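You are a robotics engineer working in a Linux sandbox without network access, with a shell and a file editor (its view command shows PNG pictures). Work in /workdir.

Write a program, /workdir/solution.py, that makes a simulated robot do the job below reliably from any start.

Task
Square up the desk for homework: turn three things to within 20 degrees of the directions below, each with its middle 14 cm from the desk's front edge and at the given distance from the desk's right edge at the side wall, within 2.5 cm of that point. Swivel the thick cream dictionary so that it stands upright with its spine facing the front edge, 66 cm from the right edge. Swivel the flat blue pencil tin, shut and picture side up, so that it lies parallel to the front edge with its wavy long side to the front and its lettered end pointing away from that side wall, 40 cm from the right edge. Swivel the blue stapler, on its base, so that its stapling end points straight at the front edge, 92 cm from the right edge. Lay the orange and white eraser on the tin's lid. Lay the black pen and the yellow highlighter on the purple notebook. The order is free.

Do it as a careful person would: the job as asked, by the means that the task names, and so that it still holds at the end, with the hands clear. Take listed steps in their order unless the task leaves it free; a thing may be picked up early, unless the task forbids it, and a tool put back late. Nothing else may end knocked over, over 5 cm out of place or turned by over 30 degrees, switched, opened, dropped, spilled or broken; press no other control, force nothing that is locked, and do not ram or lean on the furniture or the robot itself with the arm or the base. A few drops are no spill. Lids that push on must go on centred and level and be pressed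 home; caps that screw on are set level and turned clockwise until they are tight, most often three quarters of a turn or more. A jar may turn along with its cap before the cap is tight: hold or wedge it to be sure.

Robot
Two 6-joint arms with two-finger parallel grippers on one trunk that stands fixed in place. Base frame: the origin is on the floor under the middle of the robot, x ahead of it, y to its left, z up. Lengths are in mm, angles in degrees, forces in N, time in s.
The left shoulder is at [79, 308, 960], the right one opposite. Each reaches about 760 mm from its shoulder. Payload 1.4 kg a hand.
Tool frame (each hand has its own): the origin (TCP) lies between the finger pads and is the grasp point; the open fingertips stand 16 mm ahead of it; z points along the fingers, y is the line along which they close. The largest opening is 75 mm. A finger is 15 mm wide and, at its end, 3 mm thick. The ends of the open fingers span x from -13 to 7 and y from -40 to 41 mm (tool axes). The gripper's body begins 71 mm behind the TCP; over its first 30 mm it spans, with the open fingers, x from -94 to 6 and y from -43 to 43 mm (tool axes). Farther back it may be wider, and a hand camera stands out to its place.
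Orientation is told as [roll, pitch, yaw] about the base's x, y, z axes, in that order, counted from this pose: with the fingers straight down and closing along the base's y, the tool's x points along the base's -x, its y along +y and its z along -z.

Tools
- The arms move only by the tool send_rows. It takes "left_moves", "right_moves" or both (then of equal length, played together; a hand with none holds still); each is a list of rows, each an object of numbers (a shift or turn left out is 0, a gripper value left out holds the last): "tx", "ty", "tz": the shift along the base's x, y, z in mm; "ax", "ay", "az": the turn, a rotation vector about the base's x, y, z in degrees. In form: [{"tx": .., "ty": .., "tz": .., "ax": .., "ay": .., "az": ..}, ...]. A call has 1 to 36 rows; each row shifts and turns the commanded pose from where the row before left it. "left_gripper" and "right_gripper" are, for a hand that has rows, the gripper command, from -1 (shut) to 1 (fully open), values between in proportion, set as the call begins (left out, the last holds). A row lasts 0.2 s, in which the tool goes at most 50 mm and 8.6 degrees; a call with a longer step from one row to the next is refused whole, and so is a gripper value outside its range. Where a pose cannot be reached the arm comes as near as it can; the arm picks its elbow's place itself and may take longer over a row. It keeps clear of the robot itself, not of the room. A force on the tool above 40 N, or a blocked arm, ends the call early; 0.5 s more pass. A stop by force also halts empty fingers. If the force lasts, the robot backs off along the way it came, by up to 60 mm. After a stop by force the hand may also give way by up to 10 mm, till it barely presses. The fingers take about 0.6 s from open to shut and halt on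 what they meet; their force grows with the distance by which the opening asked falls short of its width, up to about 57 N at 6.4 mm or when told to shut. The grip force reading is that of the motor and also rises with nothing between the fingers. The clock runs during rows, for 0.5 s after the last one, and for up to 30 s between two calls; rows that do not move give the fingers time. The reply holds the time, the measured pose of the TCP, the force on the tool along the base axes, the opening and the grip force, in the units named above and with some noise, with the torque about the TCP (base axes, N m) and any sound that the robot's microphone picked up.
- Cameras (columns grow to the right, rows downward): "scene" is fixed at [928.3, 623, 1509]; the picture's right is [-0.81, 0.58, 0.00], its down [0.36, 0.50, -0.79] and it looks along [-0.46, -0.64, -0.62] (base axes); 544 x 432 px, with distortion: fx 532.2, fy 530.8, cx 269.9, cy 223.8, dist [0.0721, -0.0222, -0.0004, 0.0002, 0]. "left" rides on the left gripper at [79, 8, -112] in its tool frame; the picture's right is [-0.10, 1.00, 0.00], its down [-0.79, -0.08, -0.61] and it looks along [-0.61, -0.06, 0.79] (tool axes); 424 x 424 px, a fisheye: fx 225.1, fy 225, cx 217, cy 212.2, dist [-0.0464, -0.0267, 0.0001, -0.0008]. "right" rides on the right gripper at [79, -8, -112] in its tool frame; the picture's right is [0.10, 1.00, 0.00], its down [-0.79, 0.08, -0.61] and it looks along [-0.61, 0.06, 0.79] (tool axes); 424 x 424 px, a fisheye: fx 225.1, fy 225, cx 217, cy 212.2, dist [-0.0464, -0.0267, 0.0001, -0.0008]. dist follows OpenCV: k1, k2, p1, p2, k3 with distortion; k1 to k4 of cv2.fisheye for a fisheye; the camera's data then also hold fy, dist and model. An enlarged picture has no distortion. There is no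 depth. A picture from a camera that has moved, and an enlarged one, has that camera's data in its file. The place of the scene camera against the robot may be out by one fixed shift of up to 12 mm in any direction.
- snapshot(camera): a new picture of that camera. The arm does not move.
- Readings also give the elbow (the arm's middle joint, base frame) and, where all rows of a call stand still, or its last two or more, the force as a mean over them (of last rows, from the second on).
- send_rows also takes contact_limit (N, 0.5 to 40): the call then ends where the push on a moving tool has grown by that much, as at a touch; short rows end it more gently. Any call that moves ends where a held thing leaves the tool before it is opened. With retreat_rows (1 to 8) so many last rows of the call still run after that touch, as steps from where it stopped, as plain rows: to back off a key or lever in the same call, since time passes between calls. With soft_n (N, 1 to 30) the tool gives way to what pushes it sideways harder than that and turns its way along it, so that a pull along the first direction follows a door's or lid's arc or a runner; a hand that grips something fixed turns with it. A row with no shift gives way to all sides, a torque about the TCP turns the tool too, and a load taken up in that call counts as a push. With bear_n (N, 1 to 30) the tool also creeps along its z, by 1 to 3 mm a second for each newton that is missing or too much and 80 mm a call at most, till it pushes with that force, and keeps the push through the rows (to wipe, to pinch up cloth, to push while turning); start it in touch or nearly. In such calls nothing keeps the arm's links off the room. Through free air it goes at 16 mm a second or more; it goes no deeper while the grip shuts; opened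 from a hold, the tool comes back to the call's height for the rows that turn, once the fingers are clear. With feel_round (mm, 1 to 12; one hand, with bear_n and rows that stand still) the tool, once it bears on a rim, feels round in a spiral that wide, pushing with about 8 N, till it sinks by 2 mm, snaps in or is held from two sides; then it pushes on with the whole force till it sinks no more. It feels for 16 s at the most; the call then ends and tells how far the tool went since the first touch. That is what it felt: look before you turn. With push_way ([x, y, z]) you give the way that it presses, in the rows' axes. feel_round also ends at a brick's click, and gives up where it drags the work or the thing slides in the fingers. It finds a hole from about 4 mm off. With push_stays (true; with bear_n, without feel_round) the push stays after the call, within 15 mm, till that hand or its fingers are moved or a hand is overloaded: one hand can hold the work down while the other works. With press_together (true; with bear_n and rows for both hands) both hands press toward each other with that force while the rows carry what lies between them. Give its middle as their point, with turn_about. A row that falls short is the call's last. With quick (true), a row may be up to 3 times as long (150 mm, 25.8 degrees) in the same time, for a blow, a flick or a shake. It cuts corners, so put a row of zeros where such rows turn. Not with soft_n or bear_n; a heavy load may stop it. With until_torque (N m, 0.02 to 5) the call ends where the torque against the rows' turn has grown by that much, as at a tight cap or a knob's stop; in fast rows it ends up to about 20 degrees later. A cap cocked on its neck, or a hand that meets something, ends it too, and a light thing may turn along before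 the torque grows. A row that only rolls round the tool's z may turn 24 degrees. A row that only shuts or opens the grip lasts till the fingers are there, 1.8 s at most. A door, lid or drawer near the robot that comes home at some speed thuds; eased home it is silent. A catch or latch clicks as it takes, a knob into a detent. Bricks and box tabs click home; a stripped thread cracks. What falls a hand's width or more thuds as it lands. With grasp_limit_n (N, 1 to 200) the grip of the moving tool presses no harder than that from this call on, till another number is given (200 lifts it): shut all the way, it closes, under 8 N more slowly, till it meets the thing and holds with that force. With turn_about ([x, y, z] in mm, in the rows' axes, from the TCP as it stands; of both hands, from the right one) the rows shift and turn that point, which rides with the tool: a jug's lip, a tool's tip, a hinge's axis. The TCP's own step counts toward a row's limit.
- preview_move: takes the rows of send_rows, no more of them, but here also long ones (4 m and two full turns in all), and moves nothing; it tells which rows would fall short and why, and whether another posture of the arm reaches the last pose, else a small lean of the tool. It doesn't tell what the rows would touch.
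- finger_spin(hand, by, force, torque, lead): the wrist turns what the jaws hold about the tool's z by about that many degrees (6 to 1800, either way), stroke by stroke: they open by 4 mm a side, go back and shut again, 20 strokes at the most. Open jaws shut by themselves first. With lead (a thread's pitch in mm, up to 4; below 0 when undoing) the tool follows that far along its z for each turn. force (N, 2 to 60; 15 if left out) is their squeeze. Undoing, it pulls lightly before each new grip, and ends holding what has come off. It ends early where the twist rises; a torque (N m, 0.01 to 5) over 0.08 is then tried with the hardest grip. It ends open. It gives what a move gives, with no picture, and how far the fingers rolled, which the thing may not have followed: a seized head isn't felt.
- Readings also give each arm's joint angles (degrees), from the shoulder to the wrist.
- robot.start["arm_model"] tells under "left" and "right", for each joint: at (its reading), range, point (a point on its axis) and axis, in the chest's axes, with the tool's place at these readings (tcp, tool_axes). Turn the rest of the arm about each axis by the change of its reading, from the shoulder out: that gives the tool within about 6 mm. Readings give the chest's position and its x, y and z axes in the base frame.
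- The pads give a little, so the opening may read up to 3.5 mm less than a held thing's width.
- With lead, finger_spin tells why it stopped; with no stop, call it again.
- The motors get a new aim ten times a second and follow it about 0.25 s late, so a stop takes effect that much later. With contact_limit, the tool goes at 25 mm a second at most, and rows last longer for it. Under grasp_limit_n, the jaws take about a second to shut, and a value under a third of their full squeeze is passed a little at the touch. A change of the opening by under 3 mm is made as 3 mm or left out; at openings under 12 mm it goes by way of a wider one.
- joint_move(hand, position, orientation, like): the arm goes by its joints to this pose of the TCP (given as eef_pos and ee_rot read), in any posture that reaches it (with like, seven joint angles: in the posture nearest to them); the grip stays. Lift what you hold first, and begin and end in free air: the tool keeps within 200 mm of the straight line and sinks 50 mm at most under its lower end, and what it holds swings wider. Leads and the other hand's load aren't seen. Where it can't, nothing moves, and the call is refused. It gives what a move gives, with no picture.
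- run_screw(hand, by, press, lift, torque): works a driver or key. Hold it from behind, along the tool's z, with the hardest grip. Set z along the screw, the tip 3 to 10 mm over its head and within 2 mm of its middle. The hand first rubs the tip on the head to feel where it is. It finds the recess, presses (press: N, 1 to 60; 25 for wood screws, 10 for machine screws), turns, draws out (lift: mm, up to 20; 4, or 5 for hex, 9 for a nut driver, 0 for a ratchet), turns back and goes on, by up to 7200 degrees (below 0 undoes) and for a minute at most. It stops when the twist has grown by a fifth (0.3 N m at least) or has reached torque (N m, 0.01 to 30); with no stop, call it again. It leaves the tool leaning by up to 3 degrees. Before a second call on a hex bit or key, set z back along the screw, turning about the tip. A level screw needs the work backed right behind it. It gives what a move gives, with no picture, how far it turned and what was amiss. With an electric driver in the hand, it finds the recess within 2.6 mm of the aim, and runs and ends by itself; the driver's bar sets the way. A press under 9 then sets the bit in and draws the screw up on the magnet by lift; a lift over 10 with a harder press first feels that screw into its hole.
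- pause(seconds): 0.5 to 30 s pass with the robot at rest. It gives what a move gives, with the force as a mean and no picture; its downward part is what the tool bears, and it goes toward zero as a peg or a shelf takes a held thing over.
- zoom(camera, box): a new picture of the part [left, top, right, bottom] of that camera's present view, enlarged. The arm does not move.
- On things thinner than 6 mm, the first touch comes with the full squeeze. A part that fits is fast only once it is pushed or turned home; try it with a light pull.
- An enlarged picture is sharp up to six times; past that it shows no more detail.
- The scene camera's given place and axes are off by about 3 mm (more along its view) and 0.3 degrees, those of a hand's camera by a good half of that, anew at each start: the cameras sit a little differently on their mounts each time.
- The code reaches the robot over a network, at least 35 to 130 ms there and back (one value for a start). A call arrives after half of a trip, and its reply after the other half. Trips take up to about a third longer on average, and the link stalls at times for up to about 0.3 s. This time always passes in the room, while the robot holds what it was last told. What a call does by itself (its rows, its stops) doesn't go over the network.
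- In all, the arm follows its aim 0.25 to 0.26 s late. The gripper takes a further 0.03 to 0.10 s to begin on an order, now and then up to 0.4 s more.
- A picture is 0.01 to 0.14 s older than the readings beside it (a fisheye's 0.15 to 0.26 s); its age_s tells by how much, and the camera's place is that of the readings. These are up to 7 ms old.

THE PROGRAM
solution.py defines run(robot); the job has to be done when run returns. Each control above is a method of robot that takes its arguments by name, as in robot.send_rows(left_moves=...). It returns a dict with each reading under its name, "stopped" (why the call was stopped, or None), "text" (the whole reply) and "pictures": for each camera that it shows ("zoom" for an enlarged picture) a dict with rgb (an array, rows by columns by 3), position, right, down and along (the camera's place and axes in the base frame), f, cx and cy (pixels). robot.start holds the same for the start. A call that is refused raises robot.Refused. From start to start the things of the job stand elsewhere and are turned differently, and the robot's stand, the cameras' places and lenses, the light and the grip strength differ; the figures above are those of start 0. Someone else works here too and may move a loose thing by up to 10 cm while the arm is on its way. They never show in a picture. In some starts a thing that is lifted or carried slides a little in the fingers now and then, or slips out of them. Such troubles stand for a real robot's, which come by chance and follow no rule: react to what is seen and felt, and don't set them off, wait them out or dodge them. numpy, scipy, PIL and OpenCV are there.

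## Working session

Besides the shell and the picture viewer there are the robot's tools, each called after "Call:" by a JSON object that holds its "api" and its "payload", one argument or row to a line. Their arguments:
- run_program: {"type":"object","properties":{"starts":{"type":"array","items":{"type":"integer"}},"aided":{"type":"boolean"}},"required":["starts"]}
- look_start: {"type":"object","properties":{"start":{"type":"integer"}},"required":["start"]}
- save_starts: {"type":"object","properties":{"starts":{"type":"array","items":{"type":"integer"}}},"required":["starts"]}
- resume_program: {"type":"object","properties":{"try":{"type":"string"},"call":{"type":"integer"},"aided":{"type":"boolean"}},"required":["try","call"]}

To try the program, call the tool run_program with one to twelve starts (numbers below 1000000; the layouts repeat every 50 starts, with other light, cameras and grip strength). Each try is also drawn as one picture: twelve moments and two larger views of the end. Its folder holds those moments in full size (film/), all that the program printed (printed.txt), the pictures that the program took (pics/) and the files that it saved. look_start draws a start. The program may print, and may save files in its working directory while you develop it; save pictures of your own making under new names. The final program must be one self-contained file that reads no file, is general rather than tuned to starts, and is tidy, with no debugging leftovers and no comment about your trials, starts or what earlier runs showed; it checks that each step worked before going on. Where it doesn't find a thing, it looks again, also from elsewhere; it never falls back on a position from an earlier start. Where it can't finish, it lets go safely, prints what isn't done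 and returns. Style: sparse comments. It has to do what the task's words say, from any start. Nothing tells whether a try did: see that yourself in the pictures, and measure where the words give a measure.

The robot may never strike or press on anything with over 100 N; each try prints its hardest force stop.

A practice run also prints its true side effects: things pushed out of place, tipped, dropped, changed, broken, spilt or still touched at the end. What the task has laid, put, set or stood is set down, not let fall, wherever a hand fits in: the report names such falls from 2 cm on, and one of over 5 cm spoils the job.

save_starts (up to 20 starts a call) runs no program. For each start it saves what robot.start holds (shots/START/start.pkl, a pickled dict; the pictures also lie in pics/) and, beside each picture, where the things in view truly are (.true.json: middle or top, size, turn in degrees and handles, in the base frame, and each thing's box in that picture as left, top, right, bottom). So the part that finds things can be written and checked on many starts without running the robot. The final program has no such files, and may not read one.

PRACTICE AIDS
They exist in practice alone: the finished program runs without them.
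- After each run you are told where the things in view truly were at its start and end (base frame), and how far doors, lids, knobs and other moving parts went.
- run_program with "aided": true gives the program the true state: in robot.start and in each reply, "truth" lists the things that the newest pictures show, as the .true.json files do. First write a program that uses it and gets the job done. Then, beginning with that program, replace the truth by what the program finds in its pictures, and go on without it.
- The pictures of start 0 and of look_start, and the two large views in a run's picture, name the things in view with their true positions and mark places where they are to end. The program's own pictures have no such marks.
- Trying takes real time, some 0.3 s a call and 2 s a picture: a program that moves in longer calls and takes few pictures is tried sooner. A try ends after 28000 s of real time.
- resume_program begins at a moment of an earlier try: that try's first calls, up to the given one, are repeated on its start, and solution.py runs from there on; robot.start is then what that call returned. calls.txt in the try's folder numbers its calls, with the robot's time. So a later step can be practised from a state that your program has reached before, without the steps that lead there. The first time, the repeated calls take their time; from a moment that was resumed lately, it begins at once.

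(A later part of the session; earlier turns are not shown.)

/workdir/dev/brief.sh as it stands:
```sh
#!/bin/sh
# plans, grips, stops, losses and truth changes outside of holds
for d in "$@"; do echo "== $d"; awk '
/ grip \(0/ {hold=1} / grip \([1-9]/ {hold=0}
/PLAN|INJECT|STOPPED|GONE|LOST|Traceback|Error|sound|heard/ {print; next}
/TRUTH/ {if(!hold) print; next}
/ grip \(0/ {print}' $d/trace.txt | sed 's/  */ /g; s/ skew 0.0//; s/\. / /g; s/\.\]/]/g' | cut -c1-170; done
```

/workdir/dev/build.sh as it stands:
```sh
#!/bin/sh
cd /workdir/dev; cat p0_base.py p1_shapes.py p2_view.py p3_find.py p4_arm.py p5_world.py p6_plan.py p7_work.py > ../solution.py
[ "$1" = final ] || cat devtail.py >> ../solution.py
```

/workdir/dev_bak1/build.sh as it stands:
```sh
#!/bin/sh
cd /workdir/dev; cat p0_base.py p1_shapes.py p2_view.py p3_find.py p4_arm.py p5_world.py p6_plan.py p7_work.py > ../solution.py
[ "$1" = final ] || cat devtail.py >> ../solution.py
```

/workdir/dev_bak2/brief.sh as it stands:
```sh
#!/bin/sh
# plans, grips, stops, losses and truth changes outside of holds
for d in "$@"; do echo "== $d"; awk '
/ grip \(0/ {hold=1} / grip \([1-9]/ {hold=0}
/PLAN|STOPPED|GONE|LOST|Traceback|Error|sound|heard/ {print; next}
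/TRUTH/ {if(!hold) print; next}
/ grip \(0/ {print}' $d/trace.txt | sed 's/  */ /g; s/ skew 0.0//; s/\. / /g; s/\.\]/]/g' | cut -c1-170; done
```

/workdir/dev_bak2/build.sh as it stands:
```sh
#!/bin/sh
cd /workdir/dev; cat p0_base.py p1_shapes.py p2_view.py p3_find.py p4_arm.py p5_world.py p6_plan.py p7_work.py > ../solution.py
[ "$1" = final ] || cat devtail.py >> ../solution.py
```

Call:
{"api": "run_program", "payload": {
  "starts": [18,20,21,22,23,24,25,26,27,28]
}}

```text
start 18: the simulator could not run this start; take another

start 20: the program ran to its end; ended at 216 s after 111 calls; force stops 0; side effects: none; picture: runs/018_start20/film.png
truly, at the start (base frame, mm): book middle [526.0, 197.0, 887.0], turned -45.0 degrees; desk front strip top [455.0, 140.0, 780.0], turned -90.0 degrees; stapler middle [376.0, 336.0, 796.0], turned -50.0 degrees; highlighter middle [355.0, -219.0, 788.0], turned -100.0 degrees; notebook middle [544.0, -361.0, 786.0], turned 94.0 degrees; blue pencil tin middle [498.0, -158.0, 791.0], turned -40.0 degrees; eraser middle [345.0, 89.0, 786.0], turned -40.0 degrees; pen middle [394.0, -446.0, 785.0], turned 79.0 degrees; stapler arm middle [377.0, 335.0, 821.0], turned to -0.0 degrees (shut 0.0, open 9.0); highlighter cap middle [346.0, -267.0, 788.0], turned -101.0 degrees; pencil tin lid middle [499.0, -156.0, 804.0], turned to -0.0 degrees (shut 0.0, open 130.0)
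truly, at the end (base frame, mm): book middle [458.0, 108.0, 887.0], turned -90.0 degrees; desk front strip top [455.0, 140.0, 780.0], turned -90.0 degrees; stapler middle [467.0, 366.0, 796.0], turned 0.0 degrees; highlighter middle [545.0, -327.0, 801.0], turned -166.0 degrees; notebook middle [544.0, -361.0, 786.0], turned 94.0 degrees; blue pencil tin middle [456.0, -153.0, 791.0], turned -90.0 degrees; eraser middle [457.0, -162.0, 811.0], turned -90.0 degrees; pen middle [536.0, -386.0, 798.0], turned -176.0 degrees; pencil tin lid middle [458.0, -153.0, 804.0], turned to -0.0 degrees (shut 0.0, open 130.0); highlighter cap middle [496.0, -331.0, 801.0], turned -175.0 degrees; stapler arm middle [469.0, 366.0, 821.0], turned to -0.0 degrees (shut 0.0, open 9.0); top drawer unit drawer middle [544.0, -314.0, 603.0], slid to 0.0 (shut 0.0, open 445.0)
truly, parts that move: stapler arm turns from 0 (shut) to 9 (open) degrees: -0 at the start, -0 to -0 on the way, -0 at the end; pencil tin lid turns from 0 (shut) to 130 (open) degrees: -0 at the start, -0 to -0 on the way, -0 at the end; top drawer unit drawer slides from 0 (shut) to 445 (open) mm: 0 at the start, 0 to 0 on the way, 0 at the end; dark brown magazine cover turns from 0 (shut) to 180 (open) degrees: -0 at the start, -0 to -0 on the way, -0 at the end; navy magazine cover turns from 0 (shut) to 180 (open) degrees: -0 at the start, -0 to -0 on the way, -0 at the end; white basketball magazine cover turns from 0 (shut) to 180 (open) degrees: -0 at the start, -0 to -0 on the way, -0 at the end; backpack zip pull turns from 0 (shut) to 175 (open) degrees: 25 at the start, 25 to 25 on the way, 25 at the end; document case lid turns from 0 (shut) to 175 (open) degrees: -0 at the start, -0 to -0 on the way,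 -0 at the end
Done.

start 21: the program ran to its end; ended at 243 s after 140 calls; force stops 0; side effects: none; picture: runs/018_start21/film.png
truly, at the start (base frame, mm): book middle [578.0, 243.0, 887.0], turned -45.0 degrees; desk front strip top [555.0, 140.0, 780.0], turned -90.0 degrees; stapler middle [479.0, 457.0, 796.0], turned -50.0 degrees; highlighter middle [455.0, -219.0, 788.0], turned -100.0 degrees; notebook middle [648.0, -408.0, 786.0], turned 172.0 degrees; blue pencil tin middle [597.0, -160.0, 791.0], turned -40.0 degrees; eraser middle [498.0, 4.0, 786.0], turned -165.0 degrees; pen middle [476.0, -478.0, 785.0], turned 77.0 degrees; stapler arm middle [480.0, 456.0, 821.0], turned to -0.0 degrees (shut 0.0, open 9.0); highlighter cap middle [446.0, -267.0, 788.0], turned -101.0 degrees; pencil tin lid middle [598.0, -158.0, 804.0], turned to -0.0 degrees (shut 0.0, open 130.0)
truly, at the end (base frame, mm): book middle [553.0, 119.0, 887.0], turned -89.0 degrees; desk front strip top [555.0, 140.0, 780.0], turned -90.0 degrees; stapler middle [558.0, 372.0, 796.0], turned 0.0 degrees; highlighter middle [646.0, -425.0, 801.0], turned 171.0 degrees; notebook middle [648.0, -408.0, 786.0], turned 172.0 degrees; blue pencil tin middle [562.0, -146.0, 791.0], turned -89.0 degrees; eraser middle [569.0, -132.0, 811.0], turned 91.0 degrees; pen middle [632.0, -369.0, 798.0], turned 169.0 degrees; pencil tin lid middle [564.0, -146.0, 804.0], turned to -0.0 degrees (shut 0.0, open 130.0); stapler arm middle [559.0, 372.0, 821.0], turned to -0.0 degrees (shut 0.0, open 9.0); highlighter cap middle [598.0, -419.0, 801.0], turned 172.0 degrees
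truly, parts that move: stapler arm turns from 0 (shut) to 9 (open) degrees: -0 at the start, -0 to -0 on the way, -0 at the end; pencil tin lid turns from 0 (shut) to 130 (open) degrees: -0 at the start, -0 to -0 on the way, -0 at the end; top drawer unit drawer slides from 0 (shut) to 445 (open) mm: 0 at the start, 0 to 0 on the way, 0 at the end; dark brown magazine cover turns from 0 (shut) to 180 (open) degrees: -0 at the start, -0 to -0 on the way, -0 at the end; navy magazine cover turns from 0 (shut) to 180 (open) degrees: -0 at the start, -0 to -0 on the way, -0 at the end; thick reading book cover turns from 0 (shut) to 180 (open) degrees: -0 at the start, -0 to -0 on the way, -0 at the end; backpack zip pull turns from 0 (shut) to 175 (open) degrees: 25 at the start, 25 to 25 on the way, 25 at the end; white basketball magazine cover turns from 0 (shut) to 180 (open) degrees: -0 at the start, -0 to -0 on the way, -0 at the end
Done.

start 22: the program ran to its end; ended at 236 s after 126 calls; force stops 0; side effects: none; picture: runs/018_start22/film.png
truly, at the start (base frame, mm): book middle [608.0, 70.0, 887.0], turned -45.0 degrees; desk front strip top [505.0, 140.0, 780.0], turned -90.0 degrees; stapler middle [433.0, 412.0, 796.0], turned -50.0 degrees; highlighter middle [405.0, -219.0, 788.0], turned -100.0 degrees; notebook middle [587.0, -426.0, 786.0], turned -78.0 degrees; blue pencil tin middle [529.0, -132.0, 791.0], turned -40.0 degrees; eraser middle [395.0, 103.0, 786.0], turned 153.0 degrees; pen middle [416.0, -448.0, 785.0], turned 86.0 degrees; stapler arm middle [434.0, 411.0, 821.0], turned to -0.0 degrees (shut 0.0, open 9.0); highlighter cap middle [396.0, -267.0, 788.0], turned -101.0 degrees; pencil tin lid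 middle [530.0, -130.0, 804.0], turned to -0.0 degrees (shut 0.0, open 130.0)
truly, at the end (base frame, mm): book middle [506.0, 104.0, 887.0], turned -90.0 degrees; desk front strip top [505.0, 140.0, 780.0], turned -90.0 degrees; stapler middle [505.0, 364.0, 796.0], turned 0.0 degrees; highlighter middle [593.0, -393.0, 801.0], turned -163.0 degrees; notebook middle [587.0, -426.0, 786.0], turned -78.0 degrees; blue pencil tin middle [512.0, -155.0, 791.0], turned -90.0 degrees; eraser middle [502.0, -125.0, 811.0], turned 105.0 degrees; pen middle [577.0, -459.0, 798.0], turned -168.0 degrees; stapler arm middle [507.0, 364.0, 821.0], turned to -0.0 degrees (shut 0.0, open 9.0); pencil tin lid middle [514.0, -154.0, 804.0], turned to -0.0 degrees (shut 0.0, open 130.0); highlighter cap middle [545.0, -403.0, 801.0], turned -167.0 degrees
truly, parts that move: stapler arm turns from 0 (shut) to 9 (open) degrees: -0 at the start, -0 to -0 on the way, -0 at the end; pencil tin lid turns from 0 (shut) to 130 (open) degrees: -0 at the start, -0 to -0 on the way, -0 at the end; top drawer unit drawer slides from 0 (shut) to 445 (open) mm: 0 at the start, 0 to 0 on the way, 0 at the end; dark brown magazine cover turns from 0 (shut) to 180 (open) degrees: -0 at the start, -0 to -0 on the way, -0 at the end; navy magazine cover turns from 0 (shut) to 180 (open) degrees: -0 at the start, -0 to -0 on the way, -0 at the end; thick reading book cover turns from 0 (shut) to 180 (open) degrees: -0 at the start, -0 to -0 on the way, -0 at the end; backpack zip pull turns from 0 (shut) to 175 (open) degrees: 25 at the start, 25 to 25 on the way, 25 at the end; middle drawer unit drawer slides from 0 (shut) to 445 (open) mm: 0 at the start, 0 to 0 on the way, 0 at the end
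Done.

start 23: the program ran to its end; ended at 228 s after 119 calls; force stops 0; side effects: none; picture: runs/018_start23/film.png
truly, at the start (base frame, mm): book middle [549.0, 256.0, 887.0], turned -45.0 degrees; desk front strip top [555.0, 190.0, 780.0], turned -90.0 degrees; stapler middle [676.0, 419.0, 796.0], turned -50.0 degrees; highlighter middle [455.0, -169.0, 788.0], turned -100.0 degrees; notebook middle [647.0, -374.0, 786.0], turned 20.0 degrees; blue pencil tin middle [595.0, -113.0, 791.0], turned -40.0 degrees; eraser middle [441.0, 109.0, 786.0], turned -79.0 degrees; pen middle [484.0, -322.0, 785.0], turned -113.0 degrees; highlighter cap middle [446.0, -217.0, 788.0], turned -101.0 degrees; pencil tin lid middle [596.0, -111.0, 804.0], turned to -0.0 degrees (shut 0.0, open 130.0)
truly, at the end (base frame, mm): book middle [557.0, 167.0, 887.0], turned -89.0 degrees; desk front strip top [555.0, 190.0, 780.0], turned -90.0 degrees; stapler middle [568.0, 418.0, 796.0], turned -3.0 degrees; highlighter middle [645.0, -343.0, 801.0], turned -68.0 degrees; notebook middle [648.0, -375.0, 786.0], turned 20.0 degrees; blue pencil tin middle [564.0, -98.0, 791.0], turned -83.0 degrees; eraser middle [559.0, -96.0, 811.0], turned -83.0 degrees; pen middle [658.0, -394.0, 798.0], turned -160.0 degrees; pencil tin lid middle [565.0, -97.0, 804.0], turned to -0.0 degrees (shut 0.0, open 130.0); highlighter cap middle [599.0, -360.0, 801.0], turned -124.0 degrees; stapler arm middle [569.0, 418.0, 821.0], turned to -0.0 degrees (shut 0.0, open 9.0)
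truly, parts that move: pencil tin lid turns from 0 (shut) to 130 (open) degrees: -0 at the start, -0 to 0.1 on the way, -0 at the end; top drawer unit drawer slides from 0 (shut) to 445 (open) mm: 0 at the start, 0 to 0 on the way, 0 at the end; dark brown magazine cover turns from 0 (shut) to 180 (open) degrees: -0 at the start, -0 to -0 on the way, -0 at the end; navy magazine cover turns from 0 (shut) to 180 (open) degrees: -0 at the start, -0 to -0 on the way, -0 at the end; thick reading book cover turns from 0 (shut) to 180 (open) degrees: -0 at the start, -0 to -0 on the way, -0 at the end; backpack zip pull turns from 0 (shut) to 175 (open) degrees: 25 at the start, 25 to 25 on the way, 25 at the end; stapler arm turns from 0 (shut) to 9 (open) degrees: -0 at the start, -0 to -0 on the way, -0 at the end; document case lid turns from 0 (shut) to 175 (open) degrees: -0 at the start, -0 to -0 on the way, -0 at the end
Done.

start 24: the program ran to its end; ended at 256 s after 133 calls; force stops 0; side effects: none; picture: runs/018_start24/film.png
truly, at the start (base frame, mm): book middle [508.0, 230.0, 887.0], turned -45.0 degrees; desk front strip top [555.0, 190.0, 780.0], turned -90.0 degrees; stapler middle [642.0, 451.0, 796.0], turned -50.0 degrees; highlighter middle [455.0, -169.0, 788.0], turned -100.0 degrees; notebook middle [623.0, -344.0, 786.0], turned 60.0 degrees; blue pencil tin middle [579.0, -82.0, 791.0], turned -40.0 degrees; eraser middle [442.0, 76.0, 786.0], turned -79.0 degrees; pen middle [470.0, -350.0, 785.0], turned -90.0 degrees; highlighter cap middle [446.0, -216.0, 788.0], turned -101.0 degrees; pencil tin lid middle [580.0, -80.0, 804.0], turned to -0.0 degrees (shut 0.0, open 130.0); stapler arm middle [643.0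, 450.0, 821.0], turned to -0.0 degrees (shut 0.0, open 9.0)
truly, at the end (base frame, mm): book middle [554.0, 167.0, 887.0], turned -91.0 degrees; desk front strip top [555.0, 190.0, 780.0], turned -90.0 degrees; stapler middle [555.0, 418.0, 796.0], turned 0.0 degrees; highlighter middle [621.0, -365.0, 801.0], turned 163.0 degrees; notebook middle [623.0, -345.0, 786.0], turned 60.0 degrees; blue pencil tin middle [559.0, -97.0, 791.0], turned -83.0 degrees; eraser middle [557.0, -105.0, 811.0], turned -98.0 degrees; pen middle [639.0, -323.0, 798.0], turned -30.0 degrees; highlighter cap middle [574.0, -352.0, 801.0], turned 164.0 degrees; pencil tin lid middle [560.0, -96.0, 804.0], turned to -0.0 degrees (shut 0.0, open 130.0); stapler arm middle [556.0, 418.0, 821.0], turned to -0.0 degrees (shut 0.0, open 9.0)
truly, parts that move: pencil tin lid turns from 0 (shut) to 130 (open) degrees: -0 at the start, -0 to 0.1 on the way, -0 at the end; stapler arm turns from 0 (shut) to 9 (open) degrees: -0 at the start, -0 to -0 on the way, -0 at the end; top drawer unit drawer slides from 0 (shut) to 445 (open) mm: 0 at the start, 0 to 0 on the way, 0 at the end; dark brown magazine cover turns from 0 (shut) to 180 (open) degrees: -0 at the start, -0 to -0 on the way, -0 at the end; navy magazine cover turns from 0 (shut) to 180 (open) degrees: -0 at the start, -0 to -0 on the way, -0 at the end; thick reading book cover turns from 0 (shut) to 180 (open) degrees: -0 at the start, -0 to -0 on the way, -0 at the end; middle drawer unit drawer slides from 0 (shut) to 445 (open) mm: 0 at the start, 0 to 0 on the way, 0 at the end; white basketball magazine cover turns from 0 (shut) to 180 (open) degrees: -0 at the start, -0 to -0 on the way, -0 at the end
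Interrupted: stopped in row 18 (left hand): the held thing left the tool; the commanded pose is now the measured one
Done.

start 25: the program ran to its end; ended at 227 s after 117 calls; force stops 0; side effects: none; picture: runs/018_start25/film.png
truly, at the start (base frame, mm): book middle [537.0, 106.0, 887.0], turned -45.0 degrees; desk front strip top [505.0, 140.0, 780.0], turned -90.0 degrees; stapler middle [603.0, 309.0, 796.0], turned -50.0 degrees; highlighter middle [405.0, -219.0, 788.0], turned -100.0 degrees; notebook middle [581.0, -402.0, 786.0], turned 174.0 degrees; blue pencil tin middle [529.0, -132.0, 791.0], turned -40.0 degrees; eraser middle [415.0, 10.0, 786.0], turned -90.0 degrees; pen middle [434.0, -404.0, 785.0], turned -99.0 degrees; highlighter cap middle [396.0, -267.0, 788.0], turned -101.0 degrees; pencil tin lid middle [530.0, -130.0, 804.0], turned to -0.0 degrees (shut 0.0, open 130.0); stapler arm middle [604.0, 308.0, 821.0], turned to -0.0 degrees (shut 0.0, open 9.0)
truly, at the end (base frame, mm): book middle [506.0, 107.0, 887.0], turned -90.0 degrees; desk front strip top [505.0, 140.0, 780.0], turned -90.0 degrees; stapler middle [511.0, 364.0, 796.0], turned -1.0 degrees; highlighter middle [556.0, -382.0, 801.0], turned -106.0 degrees; notebook middle [581.0, -402.0, 786.0], turned 174.0 degrees; blue pencil tin middle [510.0, -150.0, 791.0], turned -89.0 degrees; eraser middle [510.0, -161.0, 811.0], turned -88.0 degrees; pen middle [597.0, -416.0, 798.0], turned 54.0 degrees; stapler arm middle [513.0, 364.0, 821.0], turned to -0.0 degrees (shut 0.0, open 9.0); pencil tin lid middle [512.0, -150.0, 804.0], turned to -0.0 degrees (shut 0.0, open 130.0); highlighter cap middle [539.0, -427.0, 801.0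], turned -110.0 degrees
truly, parts that move: pencil tin lid turns from 0 (shut) to 130 (open) degrees: -0 at the start, -0 to -0 on the way, -0 at the end; stapler arm turns from 0 (shut) to 9 (open) degrees: -0 at the start, -0 to -0 on the way, -0 at the end; top drawer unit drawer slides from 0 (shut) to 445 (open) mm: 0 at the start, 0 to 0 on the way, 0 at the end; dark brown magazine cover turns from 0 (shut) to 180 (open) degrees: -0 at the start, -0 to -0 on the way, -0 at the end; navy magazine cover turns from 0 (shut) to 180 (open) degrees: -0 at the start, -0 to -0 on the way, -0 at the end; thick reading book cover turns from 0 (shut) to 180 (open) degrees: -0 at the start, -0 to -0 on the way, -0 at the end; backpack zip pull turns from 0 (shut) to 175 (open) degrees: 25 at the start, 25 to 25 on the way, 25 at the end; document case lid turns from 0 (shut) to 175 (open) degrees: -0 at the start, -0 to -0 on the way, -0 at the end
Done.

start 26: the program ran to its end; ended at 239 s after 127 calls; force stops 1, the hardest at 40 N; side effects: none; picture: runs/018_start26/film.png
truly, at the start (base frame, mm): book middle [565.0, 183.0, 887.0], turned -45.0 degrees; desk front strip top [505.0, 190.0, 780.0], turned -90.0 degrees; stapler middle [519.0, 506.0, 796.0], turned -50.0 degrees; highlighter middle [405.0, -169.0, 788.0], turned -100.0 degrees; notebook middle [595.0, -366.0, 786.0], turned 91.0 degrees; blue pencil tin middle [529.0, -82.0, 791.0], turned -40.0 degrees; eraser middle [395.0, 150.0, 786.0], turned 141.0 degrees; pen middle [405.0, -411.0, 785.0], turned 96.0 degrees; highlighter cap middle [396.0, -217.0, 788.0], turned -101.0 degrees; stapler arm middle [520.0, 505.0, 821.0], turned to -0.0 degrees (shut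 0.0, open 9.0); pencil tin lid middle [530.0, -80.0, 804.0], turned to -0.0 degrees (shut 0.0, open 130.0)
truly, at the end (base frame, mm): book middle [506.0, 152.0, 887.0], turned -91.0 degrees; desk front strip top [505.0, 190.0, 780.0], turned -90.0 degrees; stapler middle [514.0, 413.0, 796.0], turned 0.0 degrees; highlighter middle [601.0, -345.0, 801.0], turned -179.0 degrees; notebook middle [597.0, -369.0, 786.0], turned 91.0 degrees; blue pencil tin middle [511.0, -106.0, 791.0], turned -90.0 degrees; eraser middle [507.0, -100.0, 811.0], turned 89.0 degrees; pen middle [569.0, -397.0, 798.0], turned -164.0 degrees; stapler arm middle [515.0, 413.0, 821.0], turned to -0.0 degrees (shut 0.0, open 9.0); pencil tin lid middle [513.0, -105.0, 804.0], turned to -0.0 degrees (shut 0.0, open 130.0); highlighter cap middle [552.0, -346.0, 801.0], turned -179.0 degrees
truly, parts that move: stapler arm turns from 0 (shut) to 9 (open) degrees: -0 at the start, -0 to -0 on the way, -0 at the end; pencil tin lid turns from 0 (shut) to 130 (open) degrees: -0 at the start, -0 to -0 on the way, -0 at the end; top drawer unit drawer slides from 0 (shut) to 445 (open) mm: 0 at the start, 0 to 0 on the way, 0 at the end; dark brown magazine cover turns from 0 (shut) to 180 (open) degrees: -0 at the start, -0 to -0 on the way, -0 at the end; navy magazine cover turns from 0 (shut) to 180 (open) degrees: -0 at the start, -0 to -0 on the way, -0 at the end; thick reading book cover turns from 0 (shut) to 180 (open) degrees: -0 at the start, -0 to -0 on the way, -0 at the end; backpack zip pull turns from 0 (shut) to 175 (open) degrees: 25 at the start, 25 to 25 on the way, 25 at the end; document case lid turns from 0 (shut) to 175 (open) degrees: -0 at the start, -0 to -0 on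 the way, -0 at the end
Interrupted: stopped in row 5 (left hand): the force on the tool passed its limit at 40 N (the readings are from after the stop); the commanded pose is now the measured one
Done.

start 27: the program ran to its end; ended at 242 s after 126 calls; force stops 0; side effects: none; picture: runs/018_start27/film.png
truly, at the start (base frame, mm): book middle [455.0, 149.0, 887.0], turned -45.0 degrees; desk front strip top [505.0, 140.0, 780.0], turned -90.0 degrees; stapler middle [515.0, 443.0, 796.0], turned -50.0 degrees; highlighter middle [405.0, -219.0, 788.0], turned -100.0 degrees; notebook middle [530.0, -417.0, 786.0], turned 180.0 degrees; blue pencil tin middle [529.0, -132.0, 791.0], turned -40.0 degrees; eraser middle [459.0, 0.0, 786.0], turned 8.0 degrees; pen middle [420.0, -400.0, 785.0], turned -90.0 degrees; highlighter cap middle [396.0, -267.0, 788.0], turned -101.0 degrees; stapler arm middle [516.0, 442.0, 821.0], turned to -0.0 degrees (shut 0.0, open 9.0); pencil tin lid middle [530.0, -130.0, 804.0], turned to -0.0 degrees (shut 0.0, open 130.0)
truly, at the end (base frame, mm): book middle [510.0, 106.0, 887.0], turned -90.0 degrees; desk front strip top [505.0, 140.0, 780.0], turned -90.0 degrees; stapler middle [507.0, 366.0, 796.0], turned 0.0 degrees; highlighter middle [506.0, -399.0, 801.0], turned -103.0 degrees; notebook middle [529.0, -417.0, 786.0], turned 180.0 degrees; blue pencil tin middle [508.0, -151.0, 791.0], turned -90.0 degrees; eraser middle [510.0, -142.0, 811.0], turned 90.0 degrees; pen middle [543.0, -421.0, 798.0], turned -90.0 degrees; stapler arm middle [508.0, 366.0, 821.0], turned to -0.0 degrees (shut 0.0, open 9.0); pencil tin lid middle [510.0, -151.0, 804.0], turned to -0.0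 degrees (shut 0.0, open 130.0); highlighter cap middle [493.0, -446.0, 801.0], turned -104.0 degrees
truly, parts that move: stapler arm turns from 0 (shut) to 9 (open) degrees: -0 at the start, -0 to -0 on the way, -0 at the end; pencil tin lid turns from 0 (shut) to 130 (open) degrees: -0 at the start, -0 to -0 on the way, -0 at the end; top drawer unit drawer slides from 0 (shut) to 445 (open) mm: 0 at the start, 0 to 0 on the way, 0 at the end; dark brown magazine cover turns from 0 (shut) to 180 (open) degrees: -0 at the start, -0 to -0 on the way, -0 at the end; navy magazine cover turns from 0 (shut) to 180 (open) degrees: -0 at the start, -0 to -0 on the way, -0 at the end; thick reading book cover turns from 0 (shut) to 180 (open) degrees: -0 at the start, -0 to -0 on the way, -0 at the end; backpack zip pull turns from 0 (shut) to 175 (open) degrees: 25 at the start, 25 to 25 on the way, 25 at the end; middle drawer unit drawer slides from 0 (shut) to 445 (open) mm: 0 at the start, 0 to 0 on the way, 0 at the end
Done.

start 28: the program ran to its end; ended at 239 s after 130 calls; force stops 0; side effects: none; picture: runs/018_start28/film.png
truly, at the start (base frame, mm): book middle [632.0, 117.0, 887.0], turned -45.0 degrees; desk front strip top [555.0, 140.0, 780.0], turned -90.0 degrees; stapler middle [576.0, 340.0, 796.0], turned -50.0 degrees; highlighter middle [455.0, -219.0, 788.0], turned -100.0 degrees; notebook middle [580.0, -388.0, 786.0], turned -2.0 degrees; blue pencil tin middle [595.0, -137.0, 791.0], turned -40.0 degrees; eraser middle [445.0, 8.0, 786.0], turned 126.0 degrees; pen middle [470.0, -400.0, 785.0], turned -90.0 degrees; highlighter cap middle [446.0, -267.0, 788.0], turned -101.0 degrees; stapler arm middle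 [577.0, 339.0, 821.0], turned to -0.0 degrees (shut 0.0, open 9.0); pencil tin lid middle [596.0, -135.0, 804.0], turned to -0.0 degrees (shut 0.0, open 130.0)
truly, at the end (base frame, mm): book middle [557.0, 101.0, 887.0], turned -91.0 degrees; desk front strip top [555.0, 140.0, 780.0], turned -90.0 degrees; stapler middle [560.0, 359.0, 796.0], turned 0.0 degrees; highlighter middle [588.0, -408.0, 801.0], turned 178.0 degrees; notebook middle [580.0, -388.0, 786.0], turned -2.0 degrees; blue pencil tin middle [557.0, -152.0, 791.0], turned -89.0 degrees; eraser middle [561.0, -143.0, 811.0], turned 91.0 degrees; pen middle [584.0, -350.0, 798.0], turned -3.0 degrees; pencil tin lid middle [559.0, -152.0, 804.0], turned to -0.0 degrees (shut 0.0, open 130.0); highlighter cap middle [539.0, -406.0, 801.0], turned 178.0 degrees; stapler arm middle [561.0, 359.0, 821.0], turned to -0.0 degrees (shut 0.0, open 9.0)
truly, parts that move: stapler arm turns from 0 (shut) to 9 (open) degrees: -0 at the start, -0 to -0 on the way, -0 at the end; pencil tin lid turns from 0 (shut) to 130 (open) degrees: -0 at the start, -0 to 0.1 on the way, -0 at the end; top drawer unit drawer slides from 0 (shut) to 445 (open) mm: 0 at the start, 0 to 0 on the way, 0 at the end; dark brown magazine cover turns from 0 (shut) to 180 (open) degrees: -0 at the start, -0 to -0 on the way, -0 at the end; navy magazine cover turns from 0 (shut) to 180 (open) degrees: -0 at the start, -0 to -0 on the way, -0 at the end; thick reading book cover turns from 0 (shut) to 180 (open) degrees: -0 at the start, -0 to -0 on the way, -0 at the end; backpack zip pull turns from 0 (shut) to 175 (open) degrees: 25 at the start, 25 to 25 on the way, 25 at the end; document case lid turns from 0 (shut) to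 175 (open) degrees: -0 at the start, -0 to -0 on the way, -0 at the end
Done.
```

```bash
cd /workdir; ls runs/018_start24 runs/018_start24/pics | head -70; grep -n -i "stop\|left the" runs/018_start24/calls.txt runs/018_start26/calls.txt | cut -c1-250; sed -n 1,5p runs/018_start24/calls.txt | cut -c1-200
```

```text
runs/018_start24:
calls.txt
film
film.png
pics
printed.txt
solution.py

runs/018_start24/pics:
000_left.json
000_left.png
000_right.json
000_right.png
000_scene.json
000_scene.png
001_zoom.json
001_zoom.png
002_zoom.json
002_zoom.png
003_zoom.json
003_zoom.png
004_zoom.json
004_zoom.png
005_zoom.json
005_zoom.png
009_right.json
009_right.png
011_right.json
011_right.png
016_right.json
016_right.png
023_right.json
023_right.png
029_right.json
029_right.png
032_right.json
032_right.png
034_right.json
034_right.png
039_right.json
039_right.png
045_right.json
045_right.png
051_right.json
051_right.png
056_left.json
056_left.png
057_zoom.json
057_zoom.png
059_left.json
059_left.png
063_left.json
063_left.png
064_zoom.json
064_zoom.png
073_left.json
073_left.png
077_right.json
077_right.png
080_right.json
080_right.png
086_right.json
086_right.png
087_zoom.json
087_zoom.png
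093_right.json
093_right.png
098_right.json
098_right.png
102_left.json
1 0.8 s zoom
2 3.7 s zoom
3 4.2 s zoom
4 4.8 s zoom
5 5.2 s zoom
```

View /workdir/runs/018_start26/film.png

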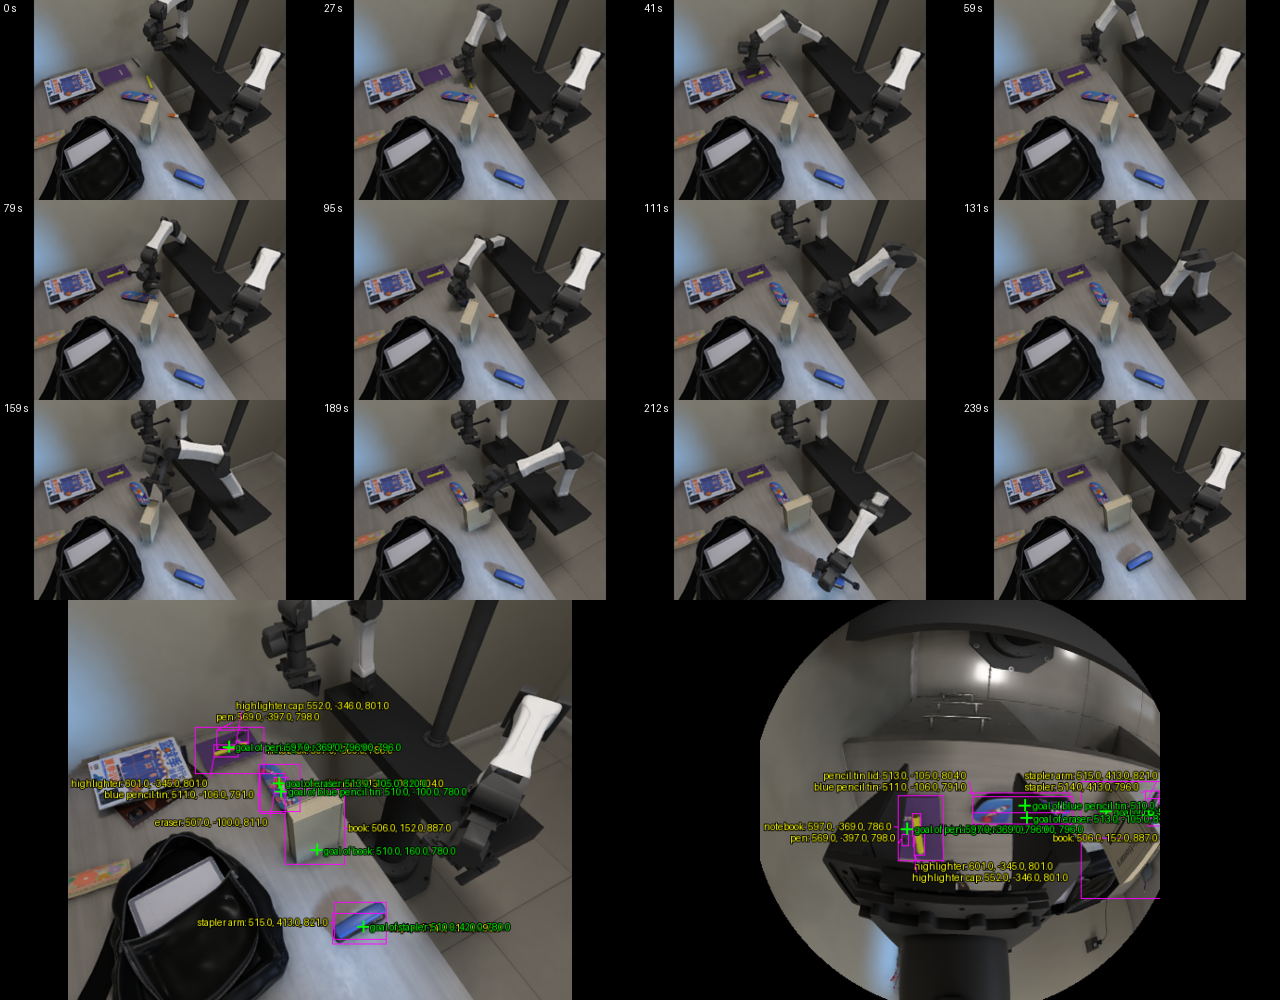

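```bash
cd /workdir; cp solution.py final_v1.py; sh dev/build.sh
```

```text
(no output)
```

Call:
{"api": "run_program", "payload": {
  "starts": [24,26],
  "aided": true
}}

```text
start 24: the program ran to its end; ended at 261 s after 141 calls; force stops 0; side effects: none; picture: runs/019_start24/film.png
truly, at the start (base frame, mm): book middle [508.0, 230.0, 887.0], turned -45.0 degrees; desk front strip top [555.0, 190.0, 780.0], turned -90.0 degrees; stapler middle [642.0, 451.0, 796.0], turned -50.0 degrees; highlighter middle [455.0, -169.0, 788.0], turned -100.0 degrees; notebook middle [623.0, -344.0, 786.0], turned 60.0 degrees; blue pencil tin middle [579.0, -82.0, 791.0], turned -40.0 degrees; eraser middle [442.0, 76.0, 786.0], turned -79.0 degrees; pen middle [470.0, -350.0, 785.0], turned -90.0 degrees; highlighter cap middle [446.0, -216.0, 788.0], turned -101.0 degrees; pencil tin lid middle [580.0, -80.0, 804.0], turned to -0.0 degrees (shut 0.0, open 130.0); stapler arm middle [643.0, 450.0, 821.0], turned to -0.0 degrees (shut 0.0, open 9.0)
truly, at the end (base frame, mm): book middle [556.0, 158.0, 887.0], turned -90.0 degrees; desk front strip top [555.0, 190.0, 780.0], turned -90.0 degrees; stapler middle [551.0, 417.0, 796.0], turned 0.0 degrees; highlighter middle [625.0, -364.0, 801.0], turned 160.0 degrees; notebook middle [623.0, -344.0, 786.0], turned 60.0 degrees; blue pencil tin middle [558.0, -95.0, 791.0], turned -82.0 degrees; eraser middle [556.0, -103.0, 811.0], turned -97.0 degrees; pen middle [638.0, -321.0, 798.0], turned -30.0 degrees; highlighter cap middle [578.0, -351.0, 801.0], turned 164.0 degrees; pencil tin lid middle [560.0, -94.0, 804.0], turned to -0.0 degrees (shut 0.0, open 130.0); stapler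 arm middle [553.0, 417.0, 821.0], turned to -0.0 degrees (shut 0.0, open 9.0)
truly, parts that move: pencil tin lid turns from 0 (shut) to 130 (open) degrees: -0 at the start, -0 to 0.2 on the way, -0 at the end; stapler arm turns from 0 (shut) to 9 (open) degrees: -0 at the start, -0 to -0 on the way, -0 at the end; top drawer unit drawer slides from 0 (shut) to 445 (open) mm: 0 at the start, 0 to 0 on the way, 0 at the end; dark brown magazine cover turns from 0 (shut) to 180 (open) degrees: -0 at the start, -0 to -0 on the way, -0 at the end; navy magazine cover turns from 0 (shut) to 180 (open) degrees: -0 at the start, -0 to -0 on the way, -0 at the end; thick reading book cover turns from 0 (shut) to 180 (open) degrees: -0 at the start, -0 to -0 on the way, -0 at the end; middle drawer unit drawer slides from 0 (shut) to 445 (open) mm: 0 at the start, 0 to 0 on the way, 0 at the end; white basketball magazine cover turns from 0 (shut) to 180 (open) degrees: -0 at the start, -0 to -0 on the way, -0 at the end
Interrupted: stopped in row 17 (left hand): the held thing left the tool; the commanded pose is now the measured one
Done.
calls 142 pics 44 cpu 28

start 26: the program ran to its end; ended at 224 s after 115 calls; force stops 0; side effects: none; picture: runs/019_start26/film.png
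truly, at the start (base frame, mm): book middle [565.0, 183.0, 887.0], turned -45.0 degrees; desk front strip top [505.0, 190.0, 780.0], turned -90.0 degrees; stapler middle [519.0, 506.0, 796.0], turned -50.0 degrees; highlighter middle [405.0, -169.0, 788.0], turned -100.0 degrees; notebook middle [595.0, -366.0, 786.0], turned 91.0 degrees; blue pencil tin middle [529.0, -82.0, 791.0], turned -40.0 degrees; eraser middle [395.0, 150.0, 786.0], turned 141.0 degrees; pen middle [405.0, -411.0, 785.0], turned 96.0 degrees; highlighter cap middle [396.0, -217.0, 788.0], turned -101.0 degrees; stapler arm middle [520.0, 505.0, 821.0], turned to -0.0 degrees (shut 0.0, open 9.0); pencil tin lid middle [530.0, -80.0, 804.0], turned to -0.0 degrees (shut 0.0, open 130.0)
truly, at the end (base frame, mm): book middle [506.0, 153.0, 887.0], turned -91.0 degrees; desk front strip top [505.0, 190.0, 780.0], turned -90.0 degrees; stapler middle [513.0, 418.0, 796.0], turned 0.0 degrees; highlighter middle [604.0, -349.0, 801.0], turned -177.0 degrees; notebook middle [597.0, -370.0, 786.0], turned 91.0 degrees; blue pencil tin middle [511.0, -105.0, 791.0], turned -90.0 degrees; eraser middle [506.0, -97.0, 811.0], turned 105.0 degrees; pen middle [569.0, -396.0, 797.0], turned -164.0 degrees; stapler arm middle [514.0, 418.0, 821.0], turned to -0.0 degrees (shut 0.0, open 9.0); pencil tin lid middle [513.0, -104.0, 804.0], turned to -0.0 degrees (shut 0.0, open 130.0); highlighter cap middle [555.0, -349.0, 801.0], turned -179.0 degrees
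truly, parts that move: stapler arm turns from 0 (shut) to 9 (open) degrees: -0 at the start, -0 to -0 on the way, -0 at the end; pencil tin lid turns from 0 (shut) to 130 (open) degrees: -0 at the start, -0 to -0 on the way, -0 at the end; top drawer unit drawer slides from 0 (shut) to 445 (open) mm: 0 at the start, 0 to 0 on the way, 0 at the end; dark brown magazine cover turns from 0 (shut) to 180 (open) degrees: -0 at the start, -0 to -0 on the way, -0 at the end; navy magazine cover turns from 0 (shut) to 180 (open) degrees: -0 at the start, -0 to -0 on the way, -0 at the end; thick reading book cover turns from 0 (shut) to 180 (open) degrees: -0 at the start, -0 to -0 on the way, -0 at the end; backpack zip pull turns from 0 (shut) to 175 (open) degrees: 25 at the start, 25 to 25 on the way, 25 at the end; document case lid turns from 0 (shut) to 175 (open) degrees: -0 at the start, -0 to -0 on the way, -0 at the end
Done.
calls 116 pics 36 cpu 26
```

```bash
cd /workdir; cp final_v1.py solution.py; sh dev/brief.sh runs/019_start24; n=$(grep -n "left the tool" runs/019_start24/trace.txt | head -1 | cut -d: -f1); sed -n "$((n-30)),$((n+14))p" runs/019_start24/trace.txt | sed 's/  */ /g' | cut -c1-200; echo; sh dev/brief.sh runs/019_start26; sed -n 55,85p runs/018_start26/calls.txt | tr '\n' ';'
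```

```text
== runs/019_start24
1 look scene des:0.89/94 boo:0.90/99 not:1.00/68 tin:0.94/50 sta:0.98/35 hig:0.96/24 pen:0.98/23 LOST ['eraser'] 
2 look scene des:0.87/82 not:0.99/174 tin:0.91/67 hig:0.98/63 pen:0.91/58 LOST ['eraser'] [641.2 446.3 309.7 0 ] 
5 PLAN highlighter right lean 25 tip [0 0 0] cost 1.1 [ 456.3 -178.4 79.4 0 ] -> [ 620 -368.6 -15.5 13 ]
16 TRUTH highlighter [ 455 -169 788 -100] -> [ 452 -168 788 159]
16 grip (0, 25) 16.2 22.7
25 PLAN pen right lean 25 tip [25 0 0] cost 3.5 [ 472.7 -350.5 90.1 0 ] -> [ 636.7 -323.8 149.7 13 ]
34 grip (0, 25) 10.7 27.1
42 PLAN tin left lean 40 tip [-60 2 5] cost 5.2 [581 -84.8 319.7 0 ] -> [ 560.6 -103.5 277 0 ]
47 GONE {'notebook'}
53 TRUTH tin [579 -82 791 -40] -> [578 -84 791 -39]
53 grip (0, 25) 62.9 20.4
59 PLAN eraser right lean 30 tip [0 0 0] cost 2.1 [441.2 83.2 101 0 ] -> [ 560.8 -102.1 82.5 25 ]
71 GONE {'eraser'}
73 grip (0, 25) 21.2 21.2
81 PLAN book left lean 30 tip [ 0 0 175] cost 1.8 [509 226.1 45.1 0 ] -> [562.2 155.4 -0 0 ]
91 grip (0, 200) 51.9 57.8
101 PLAN stapler left lean 40 tip [-55 0 4] skew 24.0 cost 5.8 [664 469.9 332.9 0 ] -> [561 414.9 360 0 ]
110 GONE {'stapler'}
112 TRUTH stapler [642 451 796 -50] -> [663 461 796 -41]
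112 grip (0, 25) 37.1 20.8
113 STOPPED stopped in row 17 (left hand): the held thing left the tool; the commanded pose is now the measured one
114 STOPPED anchor left [584.6, 497.9, 809.3] [583.9 498 808.4] [1.8, 1.6, -0.5]
118 PLAN stapler left lean 40 tip [-55 0 4] cost 2.9 [663.2 452.5 323 0 ] -> [553.9 414.8 360.4 0 ]
129 grip (0, 25) 37.7 22.5
136 PLAN none []
141 PLAN none []
91 grip (0, 200) 51.9 57.8
92 move l 4 err [-0.4 -0.8 0. ] dq [ 0.1 0.1 -0.2 0.3 0. 0.2] F [-7. 2. -7.] w 51.9 load 2.8
93 TRUTH book [508. 230. 888. 45.] -> [556. 178. 889. 2.]
93 move l 26 err [ 0.4 12.7 2.3] dq [-0.7 -0.1 -0.4 1.1 2. -0.3] F [-7. 4. -8.] w 51.9 load 5.5
94 TRUTH book [556. 178. 889. 2.] -> [558. 161. 889. 1.]
94 move l 11 err [ 2.8 12.4 2.5] dq [-0.7 0.4 -1.3 1.3 2.1 -0.3] F [-7. 4. -8.] w 51.9 load 5.5
95 TRUTH book [558. 161. 889. 1.] -> [556. 154. 888. 0.]
95 move l 6 err [3.1 9.5 2.5] dq [-0.8 0.3 -1.1 0.9 0.9 -0.7] F [ 6. -1. -1.] w 51.9 load 5.5
96 move l 2 err [2.7 4.7 3.4] dq [-0.2 0.3 -1.1 0.6 0.9 -0.7] F [ 8. -1. -2.] w 51.9 load 5.5
97 move l 4 err [ 0.6 1.2 -2.4] dq [-0.1 0.6 -0.6 0.5 0.1 -0.2] F [-2. 2. -2.] w 51.9 
98 TRUTH book [556. 154. 888. 0.] -> [556. 158. 887. 0.]
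98 grip (75,) 74.8 0.0
99 move l 5 err [1.4 0.5 4.7] dq [-0.1 -0.3 -0.4 -0.1 0. -0.1] F [-7. 2. -4.] w 74.8 
100 move l 3 err [-0.4 0.9 2.4] dq [-0.1 -0.6 0.5 -0.4 -0. -0.1] F [ 4. -0. 2.] w 74.8 
101 look left boo*:0.82/126 not:0.77/29 tin:0.96/54 sta:0.87/33 hig:0.98/14 pen:0.88/16 era:0.76/14 [562.3 153.1 -0.7 0. ] dz 287.0
101 PLAN stapler left lean 40 tip [-55. 0. 4.] skew 24.0 cost 5.8 [664. 469.9 332.9 0. ] -> [561. 414.9 360. 0. ]
102 move l 19 err [-1.4 -0.5 -4.7] dq [ 0. 1.1 -1.4 1.6 0.1 -0. ] F [12. 7. 2.] w 74.8 
103 look left boo:0.80/122 sta*:0.88/49 [644. 447. 308.8 0. ] dz 123.1
104 move l 4 err [3.7 1.1 6.5] dq [ 0. -0.4 -0.2 -0.7 -0.2 -0. ] F [-3. -1. 1.] w 74.8 
105 look left boo:0.91/75 sta*:0.81/43 [645.3 448.4 309.2 0. ] dz 89.5
106 move l 1 err [-2. -1.1 -0.9] dq [ 0. -0.2 0.4 0.2 0.1 -0. ] F [-7. -4. -1.] w 74.8 
107 move l 1 err [1.1 0.3 2.4] dq [-0.1 0.1 -0.6 0.2 -0.3 -0. ] F [-7. -5. -1.] w 74.8 
108 move l 4 err [-2.7 -1.5 -4.6] dq [ 0. 0.3 0.1 0.6 0.1 -0. ] F [-3. -2. 1.] w 74.8 
109 move l 5 err [-1.1 1. 0.1] dq [-0.2 0.2 -0.4 0.6 -0.1 -0.1] F [-7. -4. 3.] w 74.8 
110 GONE {'stapler'}
110 look left boo:0.73/42 sta:0.34/35 dz 16.9
111 look scene des:0.95/75 boo:0.84/149 sta*:0.72/63 [644.2 446.2 309.6 0. ] 
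112 TRUTH stapler [642. 451. 796. -50.] -> [663. 461. 796. -41.]
112 grip (0, 25) 37.1 20.8
113 TRUTH stapler [663. 461. 796. -41.] -> [658. 455. 796. -34.]
113 STOPPED stopped in row 17 (left hand): the held thing left the tool; the commanded pose is now the measured one
114 TRUTH stapler [658. 455. 796. -34.] -> [660. 456. 796. -36.]
114 STOPPED anchor left [584.6, 497.9, 809.3] [583.9 498. 808.4] [1.8, 1.6, -0.5]
115 grip (75,) 74.5 0.0
116 move l 7 err [-1.3 -0. -6.1] dq [-0. 0.5 0.2 -0.1 0.2 -0. ] F [ 2. 2. -4.] w 74.5 
117 move l 3 err [-1.7 -0. -2.7] dq [-0. 0.4 -0.3 0.8 0.2 -0.2] F [ 7. 3. -0.] w 74.5 
118 look left boo:0.71/114 sta*:0.92/40 [663.2 452.5 323. 0. ] dz 125.1
118 PLAN stapler left lean 40 tip [-55. 0. 4.] skew 0.0 cost 2.9 [663.2 452.5 323. 0. ] -> [553.9 414.8 360.4 0. ]
119 move l 8 err [ 1.3 -0.2 4.3] dq [ 0.1 -0.4 -0.1 -0.1 0.1 -0.1] F [6. 4. 3.] w 74.5 
120 look left des:0.19/23 boo:0.81/105 sta*:0.95/42 [664.4 452.9 323.1 0. ] dz 132.2
121 move l 4 err [0.3 1.1 1.5] dq [-0.1 -0.5 0.8 -0.6 0.1 -0.3] F [-4. -1. 0.] w 74.5 
122 look left des:0.62/11 boo:0.89/104 sta*:0.94/41 [664.1 452.7 324.1 0. ] dz 84.6
123 move l 1 err [-2.4 0.1 -7.9] dq [-0. 0.5 0.5 -0.1 0.3 0.3] F [15. 9. 1.] w 74.5 
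124 move l 1 err [ 1.8 0.2 10.1] dq [-0. -0.3 -1.4 1. -0.4 -0.1] F [-8. -5. -2.] w 74.5 
125 move l 1 err [-0.8 0.7 -3.5] dq [-0. -0. 0.7 -0.5 0.2 -0. ] F [2. 2. 2.] w 74.5 

== runs/019_start26
1 look scene des:0.92/95 boo:0.86/92 not:0.99/47 tin:0.96/38 sta:1.00/39 hig:0.97/17 pen:0.98/14 LOST ['eraser'] 
2 look scene des:0.83/83 boo:0.85/33 not:0.99/162 tin:0.98/130 hig:0.94/60 pen:0.73/48 LOST ['eraser'] [531.1 505.2 310.1 0 ] 
5 PLAN highlighter right lean 20 tip [0 0 0] cost 0.7 [ 408.3 -177 79.4 0 ] -> [ 598.7 -337.6 0.9 13 ]
12 grip (0, 25) 16.2 25.8
20 PLAN pen right lean 25 tip [0 0 0] cost 2.5 [ 408.6 -424.7 96 0 ] -> [ 586.9 -394.4 196 13 ]
31 TRUTH pen [ 405 -411 785 96] -> [ 410 -412 785 96]
31 grip (0, 25) 8.7 34.5
40 PLAN tin right lean 10 tip [-60 2 5] cost 3.4 [534.8 -81.4 320.3 0 ] -> [ 514.4 -104.8 269.9 0 ]
48 grip (0, 25) 62.7 20.9
54 PLAN eraser left lean 40 tip [0 0 0] cost 3.5 [408.3 143.3 140.7 0 ] -> [ 515.8 -102.1 104.9 25 ]
63 TRUTH eraser [395 150 786 141] -> [399 149 786 141]
63 grip (0, 25) 21.0 26.6
72 PLAN book left lean 50 tip [ 0 0 175] cost 2.6 [569.7 183.2 45 0 ] -> [516.8 155.5 -0.2 0 ]
84 grip (0, 200) 51.8 53.7
95 PLAN stapler left lean 20 tip [20 0 4] cost 1.4 [525.3 506.9 309.6 0 ] -> [517.3 415.8 359.9 0 ]
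103 grip (0, 25) 37.5 21.1
110 PLAN none []
115 PLAN none []
55 101.5 s snapshot;56 106.3 s send_rows;57 110.6 s send_rows;58 110.7 s snapshot;59 112.7 s send_rows;60 112.8 s snapshot;61 114.7 s send_rows;62 115.5 s joint_move;63 116.8 s send_rows;64 118.2 s send_rows;65 118.3 s snapshot;66 120.0 s send_rows;67 120.2 s snapshot;68 122.2 s send_rows;69 122.3 s snapshot;70 123.7 s send_rows;71 124.7 s send_rows;72 126.4 s send_rows;73 127.4 s send_rows;74 127.5 s snapshot;75 130.7 s send_rows;76 132.7 s send_rows;77 140.6 s send_rows;78 143.8 s send_rows;79 143.9 s snapshot;80 145.8 s send_rows;81 147.5 s send_rows;82 148.7 s send_rows;83 150.2 s send_rows;84 150.3 s snapshot;85 159.1 s send_rows;
```

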